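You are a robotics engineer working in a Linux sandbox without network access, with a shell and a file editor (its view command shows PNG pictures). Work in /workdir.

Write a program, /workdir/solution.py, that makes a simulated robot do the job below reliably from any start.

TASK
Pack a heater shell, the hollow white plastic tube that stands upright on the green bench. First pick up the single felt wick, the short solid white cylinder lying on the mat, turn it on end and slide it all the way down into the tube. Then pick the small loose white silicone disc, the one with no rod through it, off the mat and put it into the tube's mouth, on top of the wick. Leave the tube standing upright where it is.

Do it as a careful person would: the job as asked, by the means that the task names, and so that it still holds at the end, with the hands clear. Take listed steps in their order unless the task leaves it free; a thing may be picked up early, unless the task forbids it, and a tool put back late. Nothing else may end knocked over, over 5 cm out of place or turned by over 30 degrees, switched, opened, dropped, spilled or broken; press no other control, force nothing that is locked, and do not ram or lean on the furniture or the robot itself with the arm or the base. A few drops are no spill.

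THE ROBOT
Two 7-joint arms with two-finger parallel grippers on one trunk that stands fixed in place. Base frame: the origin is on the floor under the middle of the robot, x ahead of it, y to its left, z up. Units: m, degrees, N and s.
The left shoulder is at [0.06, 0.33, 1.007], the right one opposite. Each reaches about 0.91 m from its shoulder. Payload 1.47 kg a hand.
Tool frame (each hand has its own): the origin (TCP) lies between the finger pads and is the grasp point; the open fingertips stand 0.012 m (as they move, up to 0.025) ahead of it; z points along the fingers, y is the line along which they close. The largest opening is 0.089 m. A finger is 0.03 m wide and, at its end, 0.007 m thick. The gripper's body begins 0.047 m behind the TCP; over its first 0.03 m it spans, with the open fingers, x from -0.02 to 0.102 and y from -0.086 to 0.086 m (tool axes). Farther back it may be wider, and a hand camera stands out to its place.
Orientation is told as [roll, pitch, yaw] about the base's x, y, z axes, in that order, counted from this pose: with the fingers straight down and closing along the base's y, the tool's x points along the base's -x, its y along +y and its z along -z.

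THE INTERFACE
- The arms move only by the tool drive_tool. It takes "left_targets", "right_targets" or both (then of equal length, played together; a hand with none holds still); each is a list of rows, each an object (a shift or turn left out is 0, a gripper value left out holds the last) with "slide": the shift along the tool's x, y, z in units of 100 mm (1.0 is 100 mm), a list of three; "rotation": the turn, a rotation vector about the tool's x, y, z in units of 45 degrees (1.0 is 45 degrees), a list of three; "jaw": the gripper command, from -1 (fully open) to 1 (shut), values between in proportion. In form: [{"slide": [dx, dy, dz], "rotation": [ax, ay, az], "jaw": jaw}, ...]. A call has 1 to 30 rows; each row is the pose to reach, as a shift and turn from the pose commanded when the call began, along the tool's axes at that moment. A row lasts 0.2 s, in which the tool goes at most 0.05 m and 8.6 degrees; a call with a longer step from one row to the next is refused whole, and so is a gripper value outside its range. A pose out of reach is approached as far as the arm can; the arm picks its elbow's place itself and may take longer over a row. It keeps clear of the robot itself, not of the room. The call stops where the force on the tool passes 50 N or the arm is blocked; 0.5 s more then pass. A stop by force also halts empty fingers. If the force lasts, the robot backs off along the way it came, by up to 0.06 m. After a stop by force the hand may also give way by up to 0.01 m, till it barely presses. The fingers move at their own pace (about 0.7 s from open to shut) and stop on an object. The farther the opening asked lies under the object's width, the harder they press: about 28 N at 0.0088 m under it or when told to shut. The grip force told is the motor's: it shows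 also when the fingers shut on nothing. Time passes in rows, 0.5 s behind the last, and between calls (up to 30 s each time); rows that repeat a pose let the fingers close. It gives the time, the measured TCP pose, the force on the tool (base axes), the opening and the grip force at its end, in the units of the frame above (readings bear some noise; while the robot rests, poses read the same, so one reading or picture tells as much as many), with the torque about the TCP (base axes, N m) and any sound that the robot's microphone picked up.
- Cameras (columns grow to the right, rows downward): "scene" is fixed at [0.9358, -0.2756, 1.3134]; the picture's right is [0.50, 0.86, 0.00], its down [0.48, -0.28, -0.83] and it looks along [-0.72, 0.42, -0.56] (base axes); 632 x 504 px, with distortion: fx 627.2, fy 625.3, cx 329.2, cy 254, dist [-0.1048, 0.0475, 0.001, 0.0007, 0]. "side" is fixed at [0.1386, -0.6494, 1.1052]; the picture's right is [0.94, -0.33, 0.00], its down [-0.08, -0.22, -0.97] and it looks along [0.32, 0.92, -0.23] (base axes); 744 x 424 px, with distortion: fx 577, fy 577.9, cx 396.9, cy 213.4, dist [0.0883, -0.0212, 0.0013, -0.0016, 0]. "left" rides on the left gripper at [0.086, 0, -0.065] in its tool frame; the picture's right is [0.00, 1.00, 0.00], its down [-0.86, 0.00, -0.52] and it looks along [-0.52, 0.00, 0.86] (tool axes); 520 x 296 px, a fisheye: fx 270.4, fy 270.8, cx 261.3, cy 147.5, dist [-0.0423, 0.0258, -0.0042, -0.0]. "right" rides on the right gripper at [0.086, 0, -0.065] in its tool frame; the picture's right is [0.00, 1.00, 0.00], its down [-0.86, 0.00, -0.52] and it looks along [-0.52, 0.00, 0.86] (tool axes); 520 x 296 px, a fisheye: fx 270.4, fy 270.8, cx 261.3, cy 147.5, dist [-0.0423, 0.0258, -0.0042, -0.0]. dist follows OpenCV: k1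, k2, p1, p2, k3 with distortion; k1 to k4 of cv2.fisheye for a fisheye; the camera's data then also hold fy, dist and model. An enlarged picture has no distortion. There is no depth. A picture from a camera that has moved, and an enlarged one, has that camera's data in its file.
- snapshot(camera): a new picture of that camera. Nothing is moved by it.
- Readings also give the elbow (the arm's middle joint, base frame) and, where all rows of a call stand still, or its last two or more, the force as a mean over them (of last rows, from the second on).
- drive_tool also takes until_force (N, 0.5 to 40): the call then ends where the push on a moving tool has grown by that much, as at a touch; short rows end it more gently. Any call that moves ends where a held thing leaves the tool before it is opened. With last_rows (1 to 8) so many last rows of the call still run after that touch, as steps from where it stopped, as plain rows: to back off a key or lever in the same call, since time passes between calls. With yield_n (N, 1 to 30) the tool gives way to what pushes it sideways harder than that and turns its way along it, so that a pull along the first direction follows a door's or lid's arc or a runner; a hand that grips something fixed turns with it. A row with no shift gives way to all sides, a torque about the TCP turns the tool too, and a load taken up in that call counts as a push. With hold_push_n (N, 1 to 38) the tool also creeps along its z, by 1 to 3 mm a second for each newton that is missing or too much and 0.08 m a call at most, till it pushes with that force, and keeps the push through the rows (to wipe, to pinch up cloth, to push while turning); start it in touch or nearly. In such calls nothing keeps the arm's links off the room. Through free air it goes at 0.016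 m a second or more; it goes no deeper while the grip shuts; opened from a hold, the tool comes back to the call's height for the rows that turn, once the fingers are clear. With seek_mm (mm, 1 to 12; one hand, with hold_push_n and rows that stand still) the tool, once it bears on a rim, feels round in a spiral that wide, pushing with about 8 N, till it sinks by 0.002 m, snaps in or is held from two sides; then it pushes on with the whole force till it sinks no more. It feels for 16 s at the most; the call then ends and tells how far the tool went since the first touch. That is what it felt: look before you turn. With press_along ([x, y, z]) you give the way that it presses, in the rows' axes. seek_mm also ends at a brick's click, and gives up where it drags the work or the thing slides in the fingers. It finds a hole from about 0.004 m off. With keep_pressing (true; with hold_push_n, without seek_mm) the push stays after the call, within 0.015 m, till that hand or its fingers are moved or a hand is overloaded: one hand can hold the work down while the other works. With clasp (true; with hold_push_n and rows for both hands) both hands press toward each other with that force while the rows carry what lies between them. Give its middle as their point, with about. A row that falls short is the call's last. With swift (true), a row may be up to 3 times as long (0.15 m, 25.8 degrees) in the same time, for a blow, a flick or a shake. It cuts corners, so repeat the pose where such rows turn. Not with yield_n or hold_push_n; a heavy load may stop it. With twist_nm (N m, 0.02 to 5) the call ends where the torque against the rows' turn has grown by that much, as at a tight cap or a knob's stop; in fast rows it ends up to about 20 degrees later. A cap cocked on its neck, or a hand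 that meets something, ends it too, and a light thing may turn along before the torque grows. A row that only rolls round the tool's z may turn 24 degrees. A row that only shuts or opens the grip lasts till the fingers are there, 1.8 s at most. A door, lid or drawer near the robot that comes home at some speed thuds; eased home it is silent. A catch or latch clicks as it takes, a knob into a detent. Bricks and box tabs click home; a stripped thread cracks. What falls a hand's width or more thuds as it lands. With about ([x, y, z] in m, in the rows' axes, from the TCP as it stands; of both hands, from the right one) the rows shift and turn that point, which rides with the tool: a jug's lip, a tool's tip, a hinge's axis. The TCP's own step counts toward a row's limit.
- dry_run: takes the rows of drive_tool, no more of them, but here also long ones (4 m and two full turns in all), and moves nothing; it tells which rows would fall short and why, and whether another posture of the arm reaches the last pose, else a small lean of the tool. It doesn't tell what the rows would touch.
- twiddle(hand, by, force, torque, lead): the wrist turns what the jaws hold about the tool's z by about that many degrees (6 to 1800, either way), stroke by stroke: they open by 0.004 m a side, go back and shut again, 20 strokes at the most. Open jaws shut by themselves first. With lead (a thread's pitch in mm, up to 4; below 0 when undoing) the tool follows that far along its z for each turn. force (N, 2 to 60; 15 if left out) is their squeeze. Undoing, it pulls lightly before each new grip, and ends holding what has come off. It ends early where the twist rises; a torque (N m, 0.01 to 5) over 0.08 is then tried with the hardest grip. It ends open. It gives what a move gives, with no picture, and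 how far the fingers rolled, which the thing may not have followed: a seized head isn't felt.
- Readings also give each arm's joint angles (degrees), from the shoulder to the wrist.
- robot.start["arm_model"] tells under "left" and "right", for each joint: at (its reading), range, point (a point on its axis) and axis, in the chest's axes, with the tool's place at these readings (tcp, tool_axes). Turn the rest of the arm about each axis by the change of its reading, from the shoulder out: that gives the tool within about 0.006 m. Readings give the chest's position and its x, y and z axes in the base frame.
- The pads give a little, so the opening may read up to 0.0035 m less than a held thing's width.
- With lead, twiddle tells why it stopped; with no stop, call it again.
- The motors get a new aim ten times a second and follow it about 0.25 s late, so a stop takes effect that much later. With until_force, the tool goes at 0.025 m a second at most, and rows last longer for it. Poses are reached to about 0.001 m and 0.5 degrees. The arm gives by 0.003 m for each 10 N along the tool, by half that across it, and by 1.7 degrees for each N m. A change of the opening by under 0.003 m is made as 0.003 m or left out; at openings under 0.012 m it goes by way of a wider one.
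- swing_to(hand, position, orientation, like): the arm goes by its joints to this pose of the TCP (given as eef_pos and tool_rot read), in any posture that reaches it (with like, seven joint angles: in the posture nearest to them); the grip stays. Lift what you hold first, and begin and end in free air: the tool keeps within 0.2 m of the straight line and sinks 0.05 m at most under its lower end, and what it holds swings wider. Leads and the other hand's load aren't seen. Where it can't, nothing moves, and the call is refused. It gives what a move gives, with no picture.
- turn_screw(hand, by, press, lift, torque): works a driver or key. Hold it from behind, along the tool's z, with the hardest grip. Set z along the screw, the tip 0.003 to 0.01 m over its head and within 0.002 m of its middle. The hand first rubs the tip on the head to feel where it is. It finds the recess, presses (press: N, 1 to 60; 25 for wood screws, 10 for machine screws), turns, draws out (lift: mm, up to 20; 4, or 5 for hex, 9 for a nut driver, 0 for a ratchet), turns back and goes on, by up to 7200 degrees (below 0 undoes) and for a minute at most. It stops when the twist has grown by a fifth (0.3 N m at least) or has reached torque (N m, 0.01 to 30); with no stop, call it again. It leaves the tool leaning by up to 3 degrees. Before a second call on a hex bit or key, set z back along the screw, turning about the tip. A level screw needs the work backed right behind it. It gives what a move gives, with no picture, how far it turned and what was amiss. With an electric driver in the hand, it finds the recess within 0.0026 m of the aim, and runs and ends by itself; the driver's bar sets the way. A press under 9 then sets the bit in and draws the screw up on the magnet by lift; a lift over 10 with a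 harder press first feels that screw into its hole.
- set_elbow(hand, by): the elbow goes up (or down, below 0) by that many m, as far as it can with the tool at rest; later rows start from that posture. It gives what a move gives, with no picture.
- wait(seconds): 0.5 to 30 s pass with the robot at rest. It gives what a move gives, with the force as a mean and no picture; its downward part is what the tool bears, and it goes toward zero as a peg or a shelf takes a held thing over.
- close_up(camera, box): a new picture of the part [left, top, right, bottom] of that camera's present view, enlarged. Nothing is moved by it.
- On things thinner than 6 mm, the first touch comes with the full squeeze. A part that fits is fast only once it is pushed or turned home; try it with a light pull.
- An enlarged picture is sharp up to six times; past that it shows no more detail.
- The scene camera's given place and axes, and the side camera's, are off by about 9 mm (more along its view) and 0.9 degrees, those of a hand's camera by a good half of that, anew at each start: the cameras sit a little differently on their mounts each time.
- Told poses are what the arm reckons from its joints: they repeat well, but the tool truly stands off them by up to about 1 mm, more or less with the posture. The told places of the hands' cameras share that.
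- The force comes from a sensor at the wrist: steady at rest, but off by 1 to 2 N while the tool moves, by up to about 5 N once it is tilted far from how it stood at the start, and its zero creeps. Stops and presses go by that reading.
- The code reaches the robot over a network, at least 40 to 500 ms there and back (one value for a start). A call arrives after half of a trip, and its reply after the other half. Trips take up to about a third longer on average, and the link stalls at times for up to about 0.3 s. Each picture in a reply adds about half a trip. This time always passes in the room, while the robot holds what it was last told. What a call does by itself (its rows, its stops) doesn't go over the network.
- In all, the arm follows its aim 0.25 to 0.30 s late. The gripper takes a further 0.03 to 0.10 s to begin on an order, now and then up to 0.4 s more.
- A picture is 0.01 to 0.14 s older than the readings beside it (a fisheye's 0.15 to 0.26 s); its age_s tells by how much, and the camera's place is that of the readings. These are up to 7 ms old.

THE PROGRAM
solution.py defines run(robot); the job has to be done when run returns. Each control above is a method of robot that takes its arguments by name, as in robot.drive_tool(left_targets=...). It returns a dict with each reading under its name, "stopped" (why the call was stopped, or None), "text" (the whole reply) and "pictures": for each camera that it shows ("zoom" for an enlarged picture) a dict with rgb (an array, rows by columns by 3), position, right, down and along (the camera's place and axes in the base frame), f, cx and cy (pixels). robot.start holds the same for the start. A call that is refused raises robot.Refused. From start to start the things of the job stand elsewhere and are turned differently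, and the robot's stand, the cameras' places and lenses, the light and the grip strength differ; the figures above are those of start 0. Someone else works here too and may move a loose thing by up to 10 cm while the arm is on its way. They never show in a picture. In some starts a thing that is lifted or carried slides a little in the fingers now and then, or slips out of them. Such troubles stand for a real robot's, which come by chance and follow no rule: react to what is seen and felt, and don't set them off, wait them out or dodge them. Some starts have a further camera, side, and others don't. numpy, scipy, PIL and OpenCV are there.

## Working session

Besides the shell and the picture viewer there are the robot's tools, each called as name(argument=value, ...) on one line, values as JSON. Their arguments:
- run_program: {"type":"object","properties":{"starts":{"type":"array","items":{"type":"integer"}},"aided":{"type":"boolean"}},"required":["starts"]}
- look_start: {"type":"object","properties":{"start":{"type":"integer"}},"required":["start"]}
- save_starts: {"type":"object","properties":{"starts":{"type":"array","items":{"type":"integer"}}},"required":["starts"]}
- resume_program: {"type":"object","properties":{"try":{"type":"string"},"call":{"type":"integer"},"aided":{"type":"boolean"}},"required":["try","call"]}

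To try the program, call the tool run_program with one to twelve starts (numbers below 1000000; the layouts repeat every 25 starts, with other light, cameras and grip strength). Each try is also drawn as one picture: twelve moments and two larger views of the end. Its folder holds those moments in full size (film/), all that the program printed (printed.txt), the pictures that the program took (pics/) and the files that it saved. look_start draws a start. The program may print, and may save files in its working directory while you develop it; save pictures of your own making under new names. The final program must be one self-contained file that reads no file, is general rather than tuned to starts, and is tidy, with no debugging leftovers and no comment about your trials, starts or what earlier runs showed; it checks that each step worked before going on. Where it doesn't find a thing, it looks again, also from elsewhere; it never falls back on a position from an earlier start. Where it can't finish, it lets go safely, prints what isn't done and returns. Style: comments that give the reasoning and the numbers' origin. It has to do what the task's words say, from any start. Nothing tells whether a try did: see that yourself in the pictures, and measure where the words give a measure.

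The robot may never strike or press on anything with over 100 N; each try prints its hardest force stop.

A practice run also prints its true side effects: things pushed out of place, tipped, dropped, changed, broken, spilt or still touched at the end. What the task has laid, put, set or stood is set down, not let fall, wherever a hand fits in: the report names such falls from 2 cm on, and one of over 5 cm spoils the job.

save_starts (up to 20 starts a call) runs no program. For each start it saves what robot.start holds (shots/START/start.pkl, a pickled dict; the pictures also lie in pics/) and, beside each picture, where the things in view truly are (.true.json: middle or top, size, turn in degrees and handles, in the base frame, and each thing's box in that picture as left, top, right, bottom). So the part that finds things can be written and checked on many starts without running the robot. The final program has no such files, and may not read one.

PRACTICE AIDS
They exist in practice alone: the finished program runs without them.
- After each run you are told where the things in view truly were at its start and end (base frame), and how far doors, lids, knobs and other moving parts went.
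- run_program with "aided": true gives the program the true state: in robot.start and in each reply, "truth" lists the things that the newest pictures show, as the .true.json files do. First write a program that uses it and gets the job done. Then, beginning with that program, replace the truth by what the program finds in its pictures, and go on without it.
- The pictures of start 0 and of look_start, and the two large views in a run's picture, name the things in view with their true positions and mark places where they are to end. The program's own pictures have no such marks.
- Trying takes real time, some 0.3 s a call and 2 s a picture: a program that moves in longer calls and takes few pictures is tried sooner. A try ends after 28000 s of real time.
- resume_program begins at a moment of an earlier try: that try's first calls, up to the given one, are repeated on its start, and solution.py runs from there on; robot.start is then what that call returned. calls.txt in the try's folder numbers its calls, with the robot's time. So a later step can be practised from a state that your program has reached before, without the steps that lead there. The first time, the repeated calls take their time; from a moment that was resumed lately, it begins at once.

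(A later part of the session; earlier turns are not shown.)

View /tmp/m_right.png

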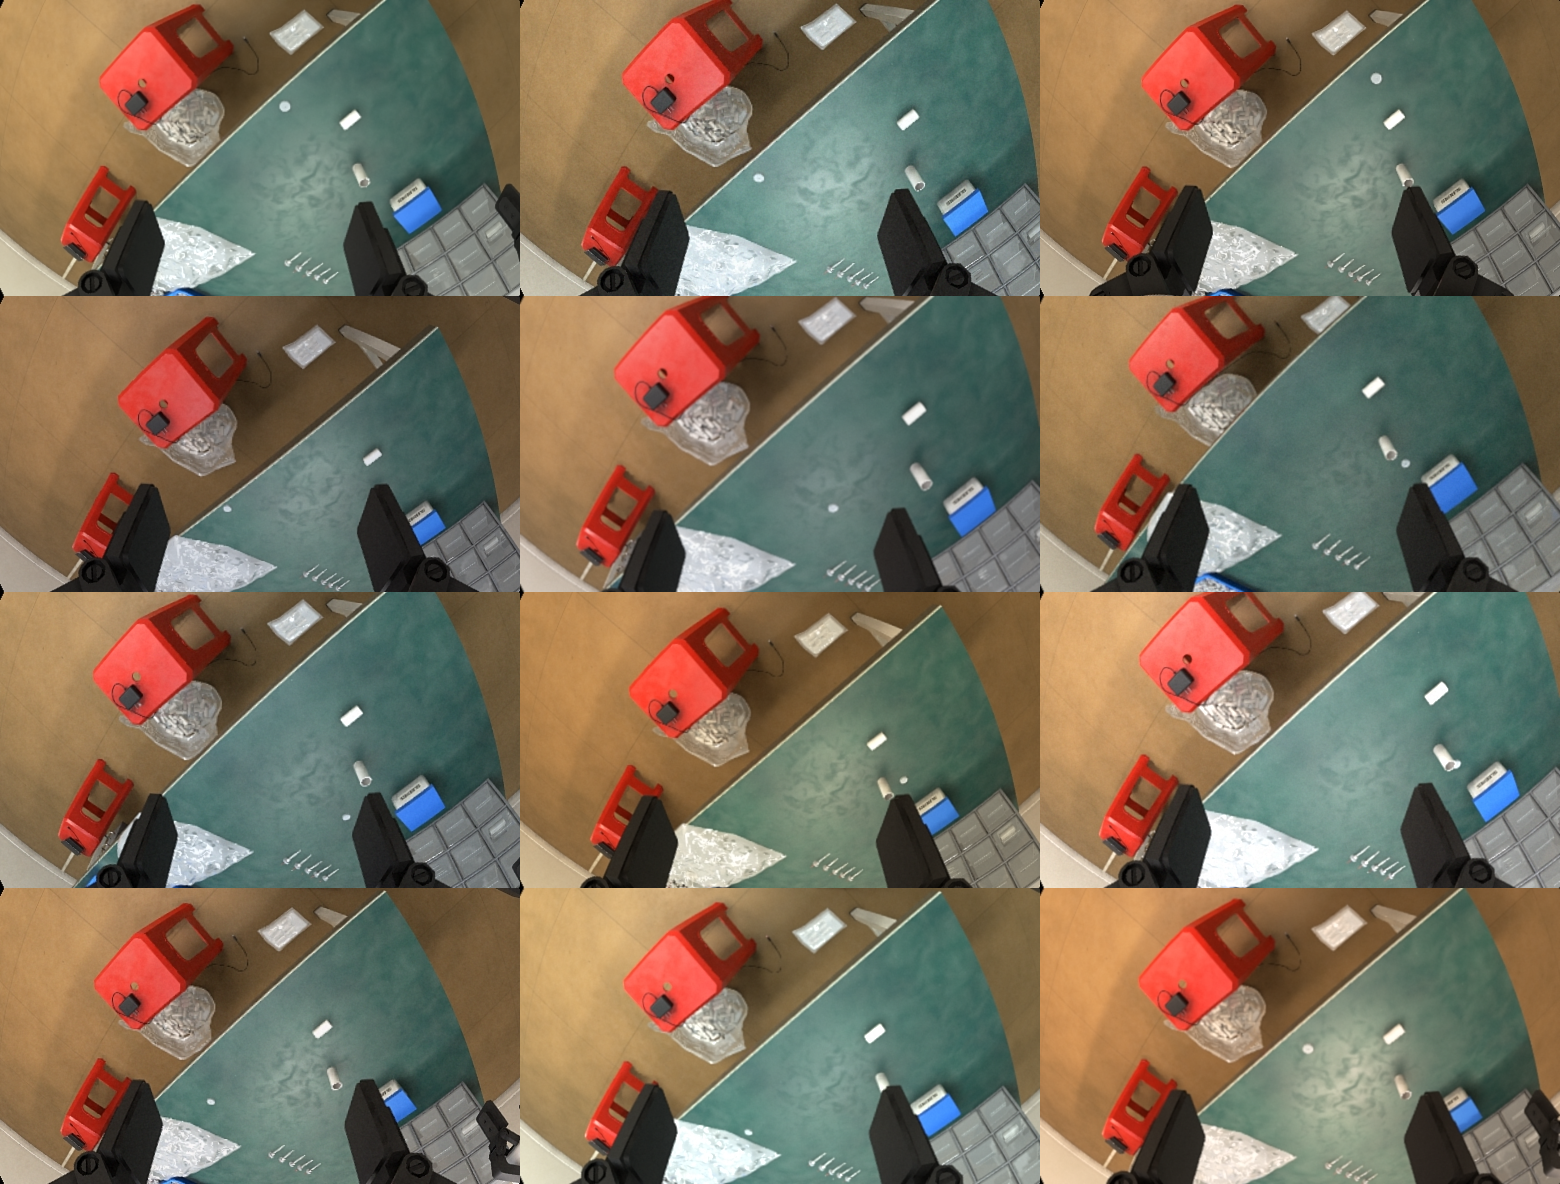

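View /tmp/m_scene.png

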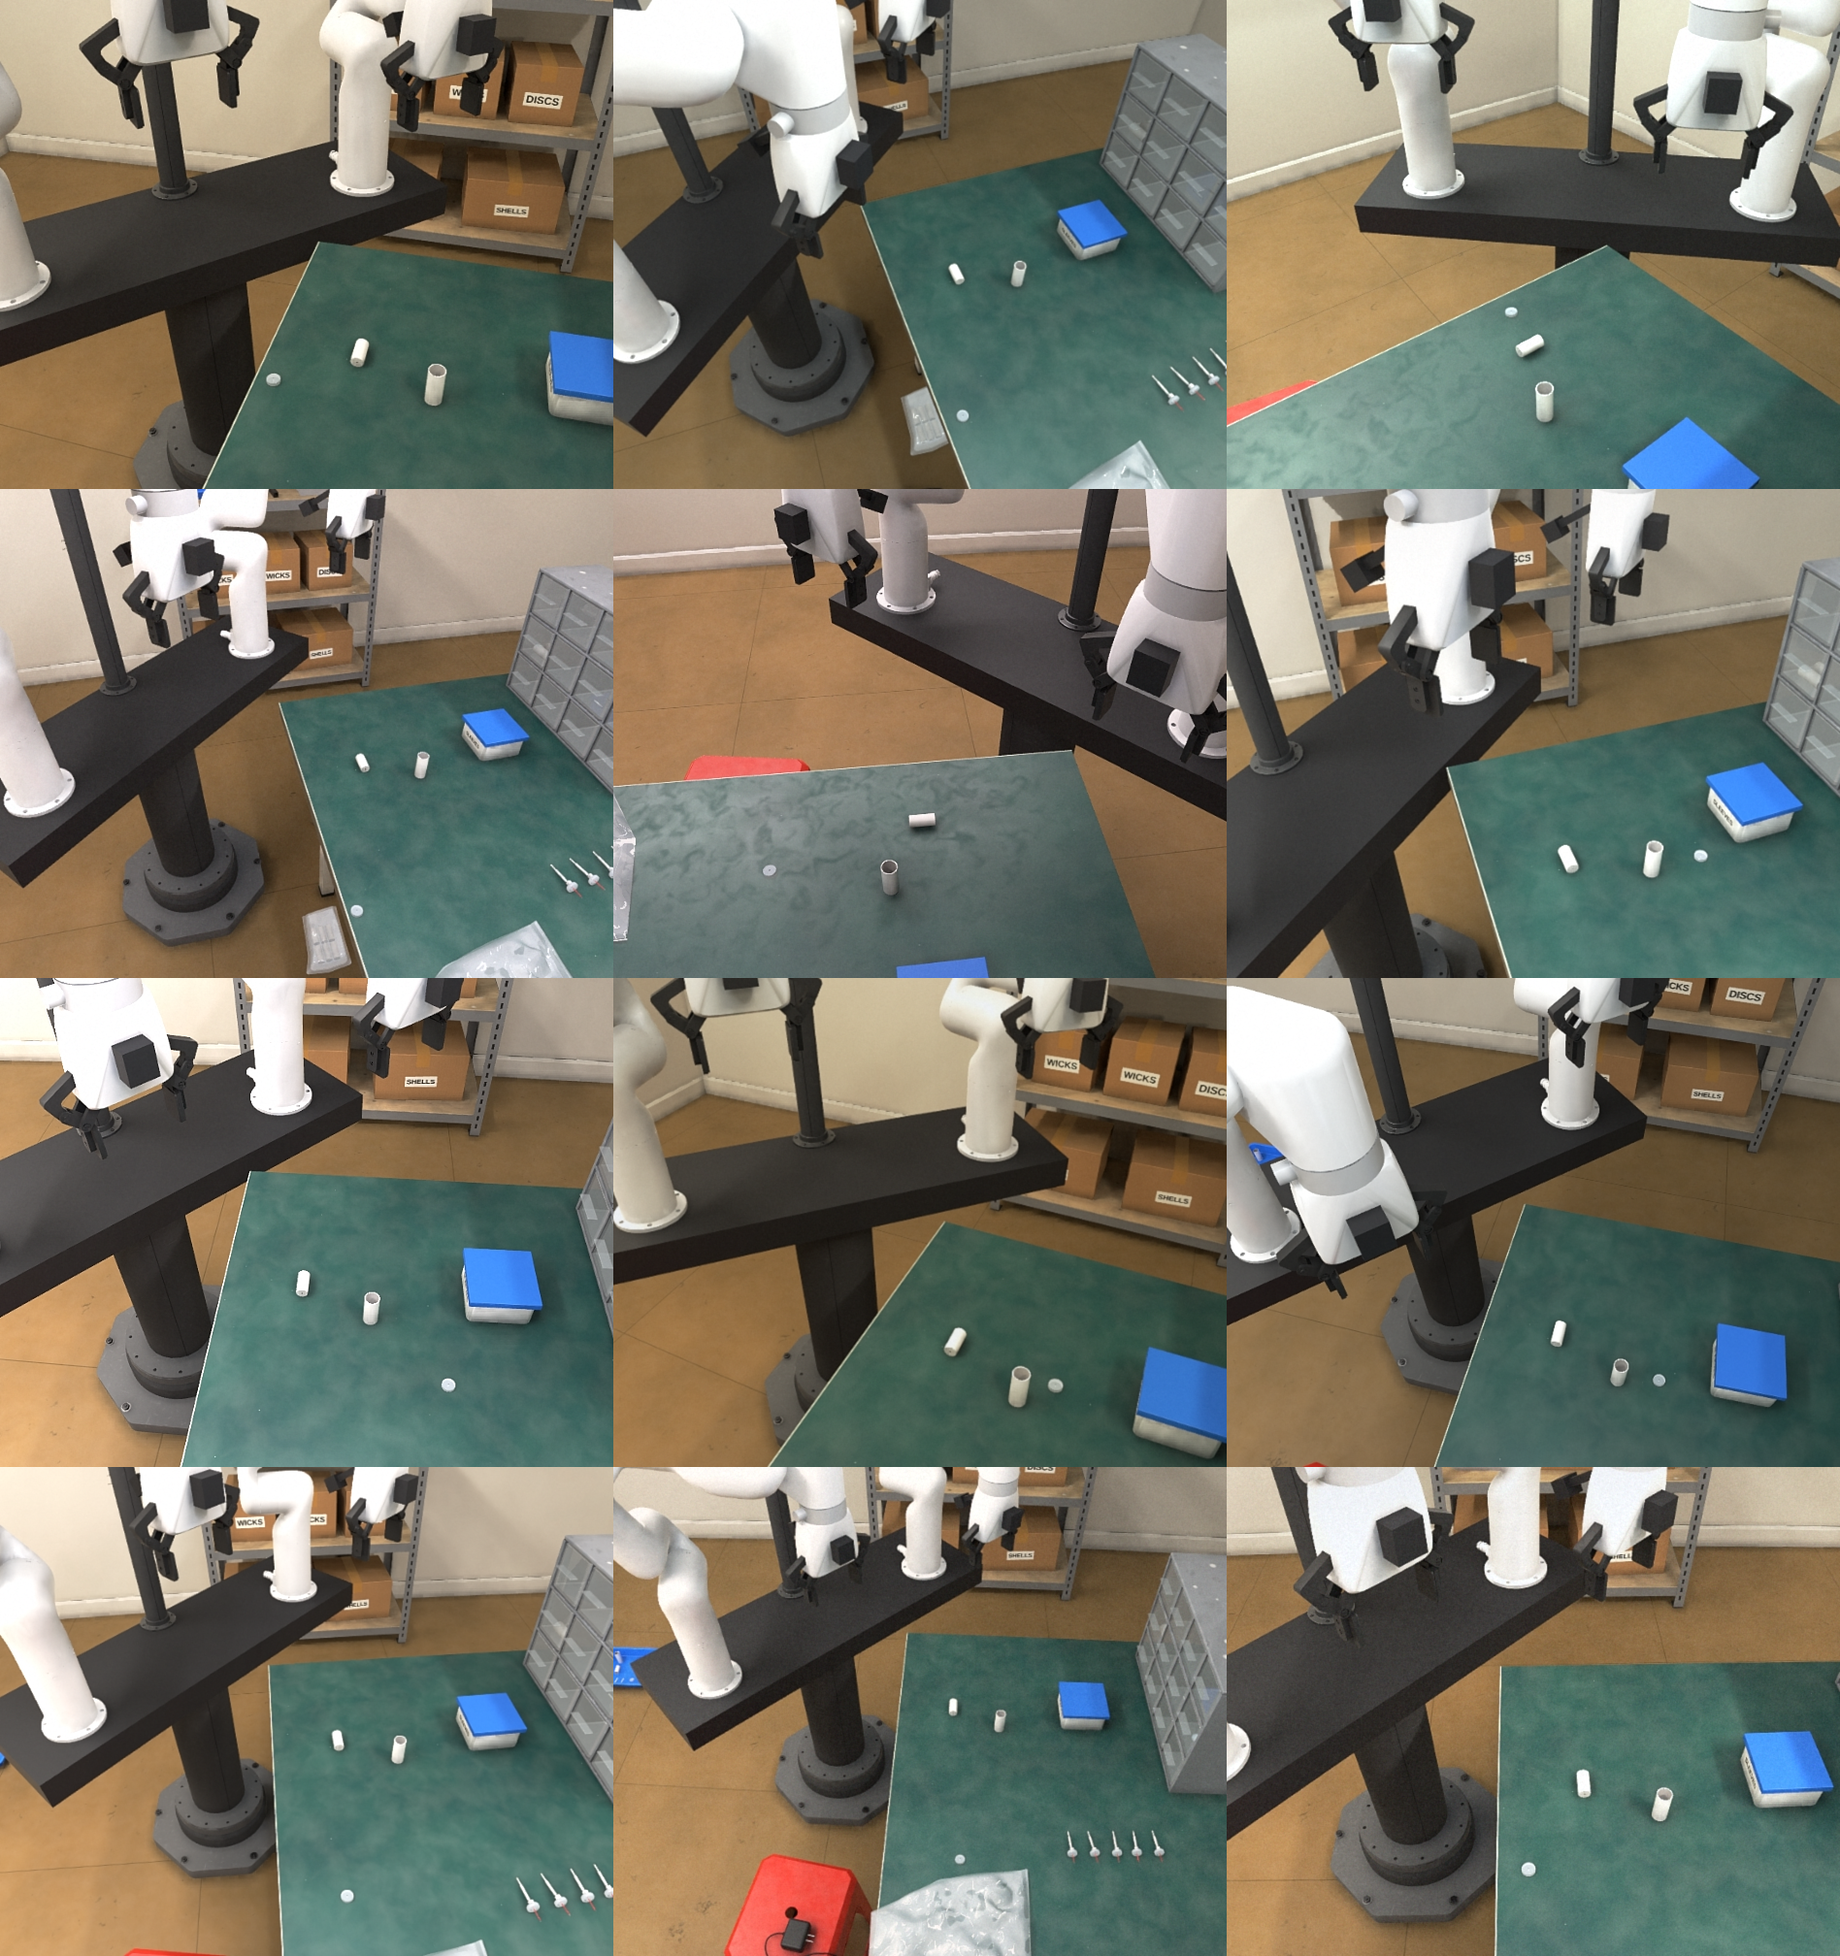

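```bash
mkdir -p /workdir/dev; cd /workdir; cat > dev/base.py <<'E'
import numpy as np, cv2, pickle, time
from scipy.spatial.transform import Rotation as Rot
R0=np.diag([-1.,1,-1])
def rot_of(rpy): return Rot.from_euler('xyz',rpy,degrees=True).as_matrix()@R0
def rpy_of(R): return Rot.from_matrix(R@R0).as_euler('xyz',degrees=True).tolist()
class A:
    def __init__(s,robot): s.r=robot; s.last=robot.start; s.log=[]
    def pose(s,h): return np.array(s.last[h+'_eef_pos']),rot_of(s.last[h+'_tool_rot'])
    def rows(s,h,p,R=None,step=0.04,jaw=None,astep=8.0):
        p0,Rc=s.pose(h)
        if R is None: R=Rc
        d=Rc.T@(np.array(p)-p0); w=Rot.from_matrix(Rc.T@R).as_rotvec()
        n=int(max(1,np.ceil(np.linalg.norm(d)/step),np.ceil(np.degrees(np.linalg.norm(w))/astep)))
        rows=[{'slide':(d*10*k/n).tolist(),'rotation':(np.degrees(w)/45*k/n).tolist()} for k in range(1,n+1)]
        if jaw is not None:
            for r in rows: r['jaw']=jaw
        return rows
    def move(s,h,p,R=None,step=0.04,jaw=None,**kw):
        rows=s.rows(h,p,R,step,jaw)
        s.last=s.r.drive_tool(**{h+'_targets':rows},**kw)
        print('move',h,np.round(p,4),'->',s.last[h+'_eef_pos'],s.last[h+'_tool_rot'],s.last[h+'_joint angles'],s.last[h+'_contact_force'],s.last[h+'_width'],s.last['stopped'],list(s.last.get('pictures',{})),s.last['time'])
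        return s.last
    def jaw(s,h,j):
        s.last=s.r.drive_tool(**{h+'_targets':[{'jaw':j}]})
        print('jaw',j,s.last[h+'_width'],s.last[h+'_finger_force'],s.last[h+'_eef_pos'],s.last[h+'_contact_force'])
    def keep(s,tag,pic):
        s.log.append((tag,dict(pic),{k:v for k,v in s.last.items() if k not in('pictures','arm_model')}))
        cv2.imwrite(f'my_{tag}.png',pic['rgb'][...,::-1]); pickle.dump(s.log,open('log.pkl','wb'))
    def snap(s,c,tag):
        r=s.r.snapshot(camera=c); p=r['pictures'][c]; s.keep(tag,p); return p
    def zoom(s,c,box,tag):
        r=s.r.close_up(camera=c,box=[float(b) for b in box]); p=r['pictures']['zoom']; s.keep(tag,p)
        print(tag,box,{k:(v if k!='rgb' else v.shape) for k,v in p.items()}); return p
def project(pic,X):
    X=np.atleast_2d(X)-pic['position']
    x,y,z=X@pic['right'],X@pic['down'],X@pic['along']
    if pic.get('model')=='fisheye':
        r=np.hypot(x,y)+1e-12; t=np.arctan2(r,z); k=pic['dist']
        td=t*(1+k[0]*t**2+k[1]*t**4+k[2]*t**6+k[3]*t**8); a,b=x/r*td,y/r*td
    else: a,b=x/z,y/z
    return np.c_[pic['f']*a+pic['cx'],pic.get('fy',pic['f'])*b+pic['cy']]
E
cat > dev/e1.py <<'E'
def run(robot):
    a=A(robot)
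    tr=robot.start['truth']; print(tr)
    T=np.array([0.58,0.085,0.80]); W=np.array([0.474,0.05,0.758]); D=np.array([0.454,-0.065,0.755])
    h='left'
    a.move('right',[0.35,-0.35,1.1])
    R=rot_of([0,0,0])
    r=a.move(h,T+[0,0,0.06],R); print(r['text']); print(r.keys())
    a.move(h,T+[0,0,0.06],R)
    a.move(h,T+[0,0,0.06],R)
    p=a.snap(h,'t0'); u=project(p,T)[0]
    a.zoom(h,[u[0]-40,u[1]-40,u[0]+40,u[1]+40],'t0z')
    a.zoom(h,[u[0]-43,u[1]-24,u[0]+43,u[1]+24],'t0z2')
    a.jaw(h,0.5)
    a.move(h,T+[0,0,0.04],R)
    p=a.snap(h,'t1'); u=project(p,T)[0]
    a.zoom(h,[u[0]-50,u[1]-50,u[0]+50,u[1]+50],'t1z')
    a.move(h,T+[0.086,0,0.04],R)
    p=a.snap(h,'t2'); u=project(p,T)[0]
    a.zoom(h,[u[0]-40,u[1]-40,u[0]+40,u[1]+40],'t2z')
    a.move(h,W+[0,0,0.09],R)
    a.move(h,W+[0,0,0.05],R)
    p=a.snap(h,'w1'); u=project(p,W)[0]
    a.zoom(h,[u[0]-50,u[1]-50,u[0]+50,u[1]+50],'w1z')
    a.move(h,D+[0,0,0.05],R)
    p=a.snap(h,'d1'); u=project(p,D)[0]
    a.zoom(h,[u[0]-40,u[1]-40,u[0]+40,u[1]+40],'d1z')
    # fingertip length against opening
    P=np.array([0.5,-0.02,0.79])
    for j in [1.0,0.6,0.4,0.0,-0.5,-1]:
        a.move(h,P,R,jaw=j); a.jaw(h,j)
        a.move(h,P-[0,0,0.04],R,step=0.002,until_force=3)
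        a.last=robot.wait(seconds=0.5); print('touch',j,a.last[h+'_width'],a.last[h+'_eef_pos'],a.last[h+'_contact_force'])
        if j==0.6:
            p=a.snap('side','s'); u=project(p,P-[0,0,0.02])[0]; a.zoom('side',[u[0]-60,u[1]-50,u[0]+60,u[1]+30],'sz')
    a.move(h,P+[0,0,0.1],R)
E
cat dev/base.py dev/e1.py > solution.py
```

```text
(no output)
```

run_program(starts=[0], aided=true)

```text
start 0: the program crashed; ended at 17 s after 14 calls; force stops 0; side effects: none; picture: runs/003_start0/film.png
truly, at the start (base frame, m): fibre wick middle [0.474, 0.05, 0.758], turned 45.0 degrees; first shell bore top [0.58, 0.085, 0.752], turned -45.0 degrees; silicone disc middle [0.454, -0.065, 0.753], turned -70.0 degrees; plastic shell middle [0.58, 0.085, 0.775], turned -45.0 degrees; sleeve tub lid middle [0.672, 0.247, 0.798], turned -44.0 degrees; sleeve tub middle [0.672, 0.247, 0.775], turned -44.0 degrees; plastic shell middle [0.704, 0.486, 0.869], turned 45.0 degrees
truly, at the end (base frame, m): fibre wick middle [0.474, 0.05, 0.758], turned 45.0 degrees; first shell bore top [0.58, 0.085, 0.752], turned -45.0 degrees; silicone disc middle [0.454, -0.065, 0.753], turned -70.0 degrees; plastic shell middle [0.58, 0.085, 0.775], turned -45.0 degrees; sleeve tub lid middle [0.672, 0.247, 0.798], turned -44.0 degrees; sleeve tub middle [0.672, 0.247, 0.775], turned -44.0 degrees; finished heater unit middle [0.87, -0.026, 0.757], turned 45.0 degrees; finished heater unit middle [0.897, 0.005, 0.757], turned 49.0 degrees; finished heater unit middle [0.927, 0.037, 0.757], turned 42.0 degrees; finished heater unit middle [0.952, 0.066, 0.757], turned 44.0 degrees; insulating sleeve middle [0.841, 0.349, 0.861], turned 45.0 degrees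; finished heater unit middle [0.98, 0.096, 0.757], turned 50.0 degrees; insulating sleeve middle [0.863, 0.37, 0.861], turned 49.0 degrees; middle right small parts cabinet drawer middle [0.941, 0.311, 0.887], slid to 0.0 (shut 0.0, open 0.125); bottom right small parts cabinet drawer middle [0.941, 0.311, 0.79], slid to 0.0 (shut 0.0, open 0.125); middle third small parts cabinet drawer middle [0.872, 0.38, 0.887], slid to 0.0 (shut 0.0, open 0.125)
truly, parts that move: middle third small parts cabinet drawer slides from 0 (shut) to 125 (open) mm: 0 at the start, 0 to 0 on the way, 0 at the end; bottom third small parts cabinet drawer slides from 0 (shut) to 125 (open) mm: 0 at the start, 0 to 0 on the way, 0 at the end; middle right small parts cabinet drawer slides from 0 (shut) to 125 (open) mm: 0 at the start, 0 to 0 on the way, 0 at the end; middle second small parts cabinet drawer slides from 0 (shut) to 125 (open) mm: 0 at the start, 0 to 0 on the way, 0 at the end; bottom right small parts cabinet drawer slides from 0 (shut) to 125 (open) mm: 0 at the start, 0 to 0 on the way, 0 at the end; top right small parts cabinet drawer slides from 0 (shut) to 125 (open) mm: 0 at the start, 0 to 0 on the way, 0 at the end
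 [] 6.7
move left [0.58  0.085 0.86 ] -> [0.5796, 0.0847, 0.8609] [0.0, -0.1, 0.0] [156.4, -45.2, -116.9, 97.4, -43.9, 65.8, -127.7] [-0.2, 0.1, 0.1] 0.0889 None [] 7.9
t0z [np.float64(223.3193021962275), np.float64(123.78671687274019), np.float64(303.3193021962275), np.float64(203.7867168727402)] {'position': array([0.4932, 0.084 , 0.9254]), 'right': array([-9.0e-04,  1.0e+00, -1.8e-03]), 'down': array([0.8553, 0.0017, 0.5182]), 'along': array([ 0.5182, -0.0011, -0.8553]), 'f': 1713.5, 'cx': 246.7, 'cy': 152.8, 'age_s': 0.233, 'rgb': (520, 520, 3)}
t0z2 [np.float64(220.3193021962275), np.float64(139.7867168727402), np.float64(306.3193021962275), np.float64(187.7867168727402)] {'position': array([0.4932, 0.084 , 0.9254]), 'right': array([-9.0e-04,  1.0e+00, -1.8e-03]), 'down': array([0.8552, 0.0016, 0.5183]), 'along': array([ 0.5183, -0.0011, -0.8552]), 'f': 1604.2, 'cx': 247.6, 'cy': 161.2, 'age_s': 0.233, 'rgb': (520, 520, 3)}
jaw 0.5 0.0222 0.0 [0.5796, 0.0847, 0.8607] [-0.2, 0.1, 0.1]
move left [0.58  0.085 0.84 ] -> [0.5799, 0.0856, 0.8393] [0.0, 0.0, 0.1] [157.5, -46.3, -119.2, 98.3, -45.0, 63.3, -127.3] [0.0, 0.0, 0.1] 0.0222 None [] 12.9
t1z [np.float64(212.75812961580277), np.float64(137.32241004754988), np.float64(312.7581296158028), np.float64(237.32241004754988)] {'position': array([0.4935, 0.0845, 0.9045]), 'right': array([-9.0e-04,  1.0e+00, -1.8e-03]), 'down': array([0.8552, 0.0017, 0.5183]), 'along': array([ 0.5183, -0.0011, -0.8552]), 'f': 1329.8, 'cx': 251.6, 'cy': 51.8, 'age_s': 0.235, 'rgb': (520, 520, 3)}
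move left [0.666 0.085 0.84 ] -> [0.6659, 0.0843, 0.8403] [-0.1, 0.2, 0.0] [168.9, -58.3, -123.8, 72.1, -47.4, 73.3, -135.4] [-0.3, 0.1, -0.4] 0.0222 None [] 16.0
Traceback (most recent call last):
  File "solution.py", line 61, in run
    a.zoom(h,[u[0]-40,u[1]-40,u[0]+40,u[1]+40],'t2z')
    ~~~~~~^^^^^^^^^^^^^^^^^^^^^^^^^^^^^^^^^^^^^^^^^^^
  File "solution.py", line 32, in zoom
    r=s.r.close_up(camera=c,box=[float(b) for b in box]); p=r['pictures']['zoom']; s.keep(tag,p)
Refused: -37.74492305167814 is not a number from 0 to 296
```

```bash
cd /workdir; ls runs/003_start0 runs/003_start0/pics; cat runs/003_start0/printed.txt | cut -c1-1500 | head -50; cat runs/003_start0/calls.txt | cut -c1-200; cd runs/003_start0; python3 -c "
import cv2,numpy as np
a=[cv2.imread(f'my_{t}.png') for t in ['t0z','t0z2','t1z']]
b=[cv2.imread(f'my_{t}.png') for t in ['t0','t1','t2']]
cv2.imwrite('/tmp/v.png',np.vstack([np.hstack(a),np.hstack(b)]))"
```

```text
runs/003_start0:
calls.txt
film
film.png
log.pkl
my_t0.png
my_t0z.png
my_t0z2.png
my_t1.png
my_t1z.png
my_t2.png
pics
printed.txt
solution.py

runs/003_start0/pics:
000_left.json
000_left.png
000_right.json
000_right.png
000_scene.json
000_scene.png
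000_side.json
000_side.png
006_left.json
006_left.png
007_zoom.json
007_zoom.png
008_zoom.json
008_zoom.png
012_left.json
012_left.png
013_zoom.json
013_zoom.png
015_left.json
015_left.png
[{'name': 'fibre wick', 'centre': [0.474, 0.05, 0.758], 'size': [0.017, 0.017, 0.036], 'yaw': 45.0, 'tilt': 90, 'foot_top_z': [0.749, 0.768]}, {'name': 'first shell bore', 'top': [0.58, 0.085, 0.752], 'size': [0.019, 0.019], 'yaw': -45.0}, {'name': 'silicone disc', 'centre': [0.454, -0.065, 0.753], 'size': [0.018, 0.018, 0.005], 'yaw': -70.0, 'tilt': 0, 'foot_top_z': [0.75, 0.755]}, {'name': 'plastic shell', 'centre': [0.58, 0.085, 0.775], 'size': [0.021, 0.02, 0.05], 'yaw': -45.0, 'tilt': 0, 'foot_top_z': [0.75, 0.8]}, {'name': 'sleeve tub lid', 'centre': [0.672, 0.247, 0.798], 'size': [0.098, 0.098, 0.01], 'yaw': -44.0, 'tilt': 0, 'foot_top_z': [0.793, 0.803]}, {'name': 'sleeve tub', 'centre': [0.672, 0.247, 0.775], 'size': [0.09, 0.09, 0.05], 'yaw': -44.0, 'tilt': 0, 'foot_top_z': [0.75, 0.8]}, {'name': 'plastic shell', 'centre': [0.704, 0.486, 0.869], 'size': [0.021, 0.02, 0.05], 'yaw': 45.0, 'tilt': 90, 'foot_top_z': [0.859, 0.879]}]
move right [ 0.35 -0.35  1.1 ] -> [0.3507, -0.3492, 1.0996] [-0.1, 0.0, 0.1] [42.6, -43.6, -28.8, 125.9, -19.6, 93.8, -160.5] [0.2, 0.0, -0.2] 0.0889 None [] 3.0
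move left [0.58  0.085 0.86 ] -> [0.5799, 0.0848, 0.8609] [0.0, 0.1, 0.0] [156.6, -45.3, -117.0, 97.1, -43.8, 66.1, -128.0] [0.1, -0.2, -0.1] 0.0889 None [] 5.5
time: 5.5
left_eef_pos: [0.5799, 0.0848, 0.8609]
left_tool_rot: [0.0, 0.1, 0.0]
left_contact_force: [0.1, -0.2, -0.1]
left_wrist_torque: [0.0, 0.0, 0.02]
left_width: 0.0889
left_finger_force: 0.1
left_joint angles: [156.6, -45.3, -117.0, 97.1, -43.8, 66.1, -128.0]
left_elbow: [0.285, 0.3761, 1.196]
right_eef_pos: [0.3502, -0.3496, 1.0999]
right_tool_rot: [-0.1, -0.1, 0.1]
right_contact_force: [0.1, -0.1, 0.2]
right_wrist_torque: [0.01, 0.02, 0.0]
right_width: 0.0889
right_finger_force: 0.2
right_joint angles: [42.5, -43.8, -28.7, 125.9, -19.6, 93.9, -160.5]
right_elbow: [-0.0481, -0.4631, 1.25]
left joints allow a turn about the tool's z of: [50.0, -310.0]
chest position: [0.0002, -0.0001, 1.007]
chest axes: [[1.0, -0.0001, 0.0], [0.0001, 1.0, 0.0001], [0.0, -0.0001, 1.0]]
dict_keys(['stopped', 'text', 'time', 'left_eef_pos', 'left_tool_rot', 'left_contact_force', 'left_wrist_torque', 'left_width', 'left_finger_force', 'left_joint angles', 'left_elbow', 'right_eef_pos', 'right_tool_rot', 'right_contact_force', 'right_wrist_torque', 'right_width', 'right_finger_force', 'right_joint angles', 'right_elbow', "left joints allow a turn about the tool's z of", 'chest position', 'chest axes', 'truth', 'pictures'])
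move left [0.58  0.085 0.86 ] -> [0.5802, 0.0857, 0.8585] [0.0, 0.0, 0.0] [156.4, -45.4, -117.1, 97.4, -44.1, 65.6, -127.8] [-0.3, 0.0, 0.0] 0.0889 None [] 6.7
move left [0.58  0.085 0.86 ] -> [0.5796, 0.0847, 0.8609] [0.0, -0.1, 0.0] [156.4, -45.2, -116.9, 97.4, -43.9, 65.8, -127.7] [-0.2, 0.1, 0.1] 0.0889 None [] 7.9
t0z [np.float64(223.3193021962275), np.float64(123.78671687274019), np.float64(303.3193021962275), np.float64(203.7867168727402)] {'position': array([0.4932, 0.084 , 0.9254]), 'right': array([-9.0e-04,  1.0e+00, -1.8e-03]), 'down': array([0.8553, 0.0017, 0.5182]), 'along': array([ 0.5182, -0.0011, -0.8553]), 'f': 1713.5, 'cx': 246.7, 'cy': 152.8, 'age_s': 0.233, 'rgb': (520, 520, 3)}
t0z2 [np.float64(220.3193021962275), np.float64(139.7867168727402), np.float64(306.3193021962275), np.float64(187.7867168727402)] {'position': array([0.4932, 0.084 , 0.9254]), 'right': array([-9.0e-04,  1.0e+00, -1.8e-03]), 'down': array([0.8552, 0.0016, 0.5183]), 'along': array([ 0.5183, -0.0011, -0.8552]), 'f': 1604.2, 'cx': 247.6, 'cy': 161.2, 'age_s': 0.233, 'rgb': (520, 520, 3)}
jaw 0.5 0.0222 0.0 [0.5796, 0.0847, 0.8607] [-0.2, 0.1, 0.1]
move left [0.58  0.085 0.84 ] -> [0.5799, 0.0856, 0.8393] [0.0, 0.0, 0.1] [157.5, -46.3, -119.2, 98.3, -45.0, 63.3, -127.3] [0.0, 0.0, 0.1] 0.0222 None [] 12.9
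t1z [np.float64(212.75812961580277), np.float64(137.32241004754988), np.float64(312.7581296158028), np.float64(237.32241004754988)] {'position': array([0.4935, 0.0845, 0.9045]), 'right': array([-9.0e-04,  1.0e+00, -1.8e-03]), 'down': array([0.8552, 0.0017, 0.5183]), 'along': array([ 0.5183, -0.0011, -0.8552]), 'f': 1329.8, 'cx': 251.6, 'cy': 51.8, 'age_s': 0.235, 'rgb': (520, 520, 3)}
move left [0.666 0.085 0.84 ] -> [0.6659, 0.0843, 0.8403] [-0.1, 0.2, 0.0] [168.9, -58.3, -123.8, 72.1, -47.4, 73.3, -135.4] [-0.3, 0.1, -0.4] 0.0222 None [] 16.0
Traceback (most recent call last):
  File "solution.py", line 61, in run
    a.zoom(h,[u[0]-40,u[1]-40,u[0]+40,u[1]+40],'t2z')
    ~~~~~~^^^^^^^^^^^^^^^^^^^^^^^^^^^^^^^^^^^^^^^^^^^
  File "solution.py", line 32, in zoom
    r=s.r.close_up(camera=c,box=[float(b) for b in box]); p=r['pictures']['zoom']; s.keep(tag,p)
Refused: -37.74492305167814 is not a number from 0 to 296
1 3.0 s drive_tool
2 5.5 s drive_tool
3 6.7 s drive_tool
4 7.9 s drive_tool
5 8.3 s snapshot
6 8.9 s close_up
7 9.6 s close_up
8 11.7 s drive_tool
9 12.9 s drive_tool
10 13.5 s snapshot
11 14.2 s close_up
12 16.0 s drive_tool
13 16.5 s snapshot
```

View /tmp/v.png

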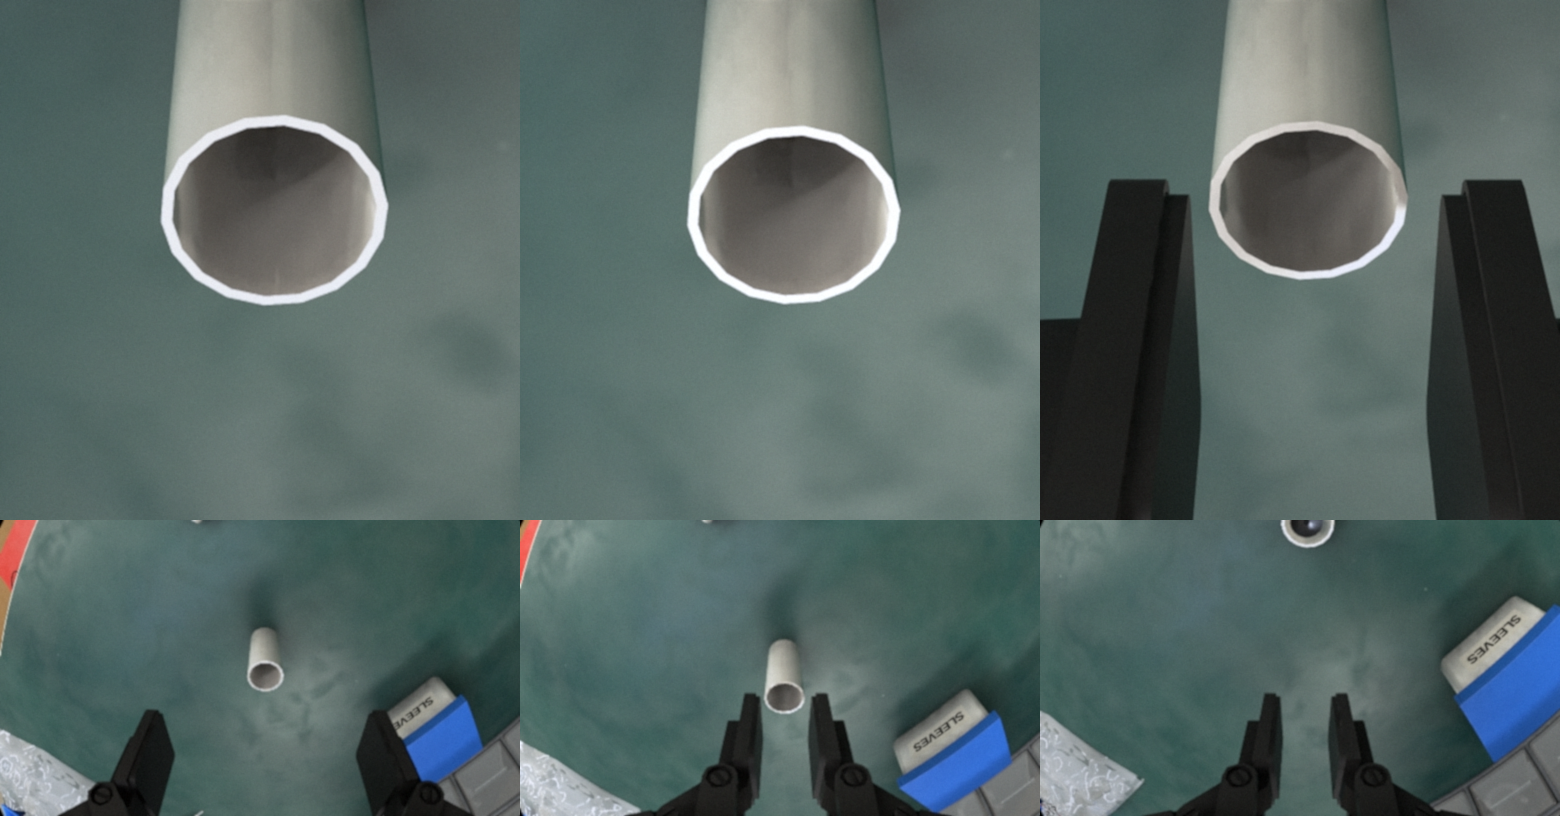

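```bash
cd /workdir; cat > dev/e2.py <<'E'
def run(robot):
    a=A(robot)
    T=np.array([0.58,0.085,0.80]); W=np.array([0.474,0.05,0.758]); D=np.array([0.454,-0.065,0.755])
    h='left'
    a.move('right',[0.35,-0.35,1.1])
    R=rot_of([0,0,0])
    a.move(h,T+[0,0,0.06],R)
    def show(tag): print(tag,a.last[h+'_eef_pos'],a.last[h+'_tool_rot'],a.last['time'],a.last[h+'_contact_force'])
    for k in range(4):
        a.last=robot.wait(seconds=0.5); show('wait')
    def rel(d,n=1,hold=0):
        rows=[{'slide':(R.T@np.array(d)/100*k/n).tolist()} for k in range(1,n+1)]
        rows+=[rows[-1]]*hold
        a.last=robot.drive_tool(left_targets=rows); show(f'rel {d} {n} {hold}')
    for k in range(5): rel([0.3,0,0])
    for k in range(5): rel([-0.3,0,0])
    for k in range(4): rel([0,0.3,0],1,4)
    for k in range(4): rel([0,-0.3,0],1,4)
    for k in range(6): rel([0,0,-2],1,0)
    for k in range(3): rel([0,0,-4],8,3)
    for k in range(3): rel([0,0,0],1,3)
    a.move(h,W+[0,0,0.09],R)
    a.move(h,W+[0,0,0.05],R)
    p=a.snap(h,'w1'); u=project(p,W)[0]
    a.zoom(h,[u[0]-50,u[1]-50,u[0]+50,u[1]+50],'w1z')
    a.move(h,D+[0,0,0.05],R)
    p=a.snap(h,'d1'); u=project(p,D)[0]
    a.zoom(h,[u[0]-40,u[1]-40,u[0]+40,u[1]+40],'d1z')
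    P=np.array([0.5,-0.02,0.79])
    for j in [1.0,0.6,0.4,0.0,-0.5,-1]:
        a.move(h,P,R,jaw=j); a.jaw(h,j)
        a.move(h,P-[0,0,0.035],R,step=0.002,until_force=3)
        a.last=robot.wait(seconds=0.5); print('touch',j,a.last[h+'_width'],a.last[h+'_eef_pos'],a.last[h+'_contact_force'])
        if j==0.6:
            p=a.snap('side','s'); u=project(p,P-[0,0,0.02])[0]; a.zoom('side',[u[0]-60,u[1]-60,u[0]+60,min(423,u[1]+30)],'sz')
    a.move(h,P+[0,0,0.1],R)
E
cat dev/base.py dev/e2.py > solution.py
```

```text
(no output)
```

run_program(starts=[0], aided=true)

```text
start 0: the program ran to its end; ended at 119 s after 70 calls; force stops 0; side effects: none; picture: runs/004_start0/film.png
truly, at the start (base frame, m): fibre wick middle [0.474, 0.05, 0.758], turned 45.0 degrees; first shell bore top [0.58, 0.085, 0.752], turned -45.0 degrees; silicone disc middle [0.454, -0.065, 0.753], turned -70.0 degrees; plastic shell middle [0.58, 0.085, 0.775], turned -45.0 degrees; sleeve tub lid middle [0.672, 0.247, 0.798], turned -44.0 degrees; sleeve tub middle [0.672, 0.247, 0.775], turned -44.0 degrees; plastic shell middle [0.704, 0.486, 0.869], turned 45.0 degrees
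truly, at the end (base frame, m): fibre wick middle [0.474, 0.05, 0.758], turned 45.0 degrees; first shell bore top [0.58, 0.085, 0.752], turned -45.0 degrees; silicone disc middle [0.454, -0.065, 0.753], turned -70.0 degrees; plastic shell middle [0.58, 0.085, 0.775], turned -45.0 degrees; sleeve tub lid middle [0.672, 0.247, 0.798], turned -44.0 degrees; sleeve tub middle [0.672, 0.247, 0.775], turned -44.0 degrees; finished heater unit middle [0.87, -0.026, 0.757], turned 45.0 degrees; finished heater unit middle [0.897, 0.005, 0.757], turned 49.0 degrees
truly, parts that move: middle third small parts cabinet drawer slides from 0 (shut) to 125 (open) mm: 0 at the start, 0 to 0 on the way, 0 at the end; bottom third small parts cabinet drawer slides from 0 (shut) to 125 (open) mm: 0 at the start, 0 to 0 on the way, 0 at the end; middle right small parts cabinet drawer slides from 0 (shut) to 125 (open) mm: 0 at the start, 0 to 0 on the way, 0 at the end; middle second small parts cabinet drawer slides from 0 (shut) to 125 (open) mm: 0 at the start, 0 to 0 on the way, 0 at the end; bottom right small parts cabinet drawer slides from 0 (shut) to 125 (open) mm: 0 at the start, 0 to 0 on the way, 0 at the end; bottom second small parts cabinet drawer slides from 0 (shut) to 125 (open) mm: 0 at the start, 0 to 0 on the way, 0 at the end
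-53.1, 59.3, -109.5] [-0.1, -0.1, -0.1] 0.0269 None [] 87.5
jaw 0.4 0.0269 0.0 [0.4994, -0.0196, 0.7893] [-0.1, -0.2, -0.1]
move left [ 0.5   -0.02   0.755] -> [0.5007, -0.0196, 0.7754] [-0.1, -0.1, -0.2] [169.2, -53.3, -119.9, 102.5, -54.5, 58.5, -108.8] [0.2, -0.2, 0.5] 0.0269 stopped in row 10 (left hand): the force on the tool changed by as much as was asked; the commanded pose now lies on the row's line, as far along as the tool got [] 91.7
touch 0.4 0.0269 [0.5007, -0.0197, 0.7754] [0.1, -0.2, 0.3]
move left [ 0.5  -0.02  0.79] -> [0.4997, -0.0207, 0.79] [0.1, 0.3, -0.2] [168.7, -52.4, -118.3, 101.9, -53.1, 60.5, -109.5] [0.1, 0.0, -0.1] 0.0441 None [] 95.0
jaw 0.0 0.0441 0.1 [0.4997, -0.0207, 0.7899] [-0.1, -0.1, -0.1]
move left [ 0.5   -0.02   0.755] -> [0.4998, -0.0203, 0.7739] [0.0, 0.2, 0.3] [169.3, -53.8, -119.7, 102.1, -54.7, 59.2, -108.3] [0.0, 0.2, 0.3] 0.0441 stopped in row 10 (left hand): the force on the tool changed by as much as was asked; the commanded pose now lies on the row's line, as far along as the tool got [] 99.2
touch 0.0 0.0441 [0.4998, -0.0204, 0.7739] [0.1, 0.0, 0.1]
move left [ 0.5  -0.02  0.79] -> [0.4999, -0.0195, 0.7901] [0.5, -0.1, -0.2] [168.6, -52.5, -118.1, 102.0, -53.8, 60.9, -109.1] [0.1, -0.1, 0.1] 0.0667 None [] 101.8
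jaw -0.5 0.0667 0.0 [0.4996, -0.0199, 0.7901] [-0.1, -0.2, 0.2]
move left [ 0.5   -0.02   0.755] -> [0.5003, -0.0195, 0.7697] [-0.1, -0.1, -0.2] [169.0, -54.5, -119.6, 102.5, -55.9, 58.7, -108.2] [-0.2, 0.1, 0.7] 0.0667 stopped in row 12 (left hand): the force on the tool changed by as much as was asked; the commanded pose now lies on the row's line, as far along as the tool got [] 106.4
touch -0.5 0.0667 [0.5003, -0.0195, 0.7697] [-0.3, 0.1, 0.5]
move left [ 0.5  -0.02  0.79] -> [0.4997, -0.02, 0.79] [0.0, 0.2, 0.2] [168.0, -53.0, -117.5, 102.1, -54.0, 60.9, -108.6] [-0.2, -0.1, -0.1] 0.0889 None [] 109.7
jaw -1 0.0889 0.1 [0.4998, -0.02, 0.7899] [-0.2, 0.0, 0.0]
move left [ 0.5   -0.02   0.755] -> [0.5, -0.0198, 0.7623] [0.0, 0.1, 0.2] [169.2, -55.7, -119.7, 102.1, -56.8, 58.8, -107.4] [0.3, -0.2, 0.4] 0.0889 stopped in row 16 (left hand): the force on the tool changed by as much as was asked; the commanded pose now lies on the row's line, as far along as the tool got [] 115.2
touch -1 0.0889 [0.4999, -0.0199, 0.7623] [0.2, -0.2, 0.3]
move left [ 0.5  -0.02  0.89] -> [0.4992, -0.0199, 0.8904] [-0.1, 0.0, -0.3] [163.8, -45.9, -108.3, 98.8, -46.2, 70.6, -112.9] [0.0, 0.1, 0.0] 0.0889 None [] 118.4
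```

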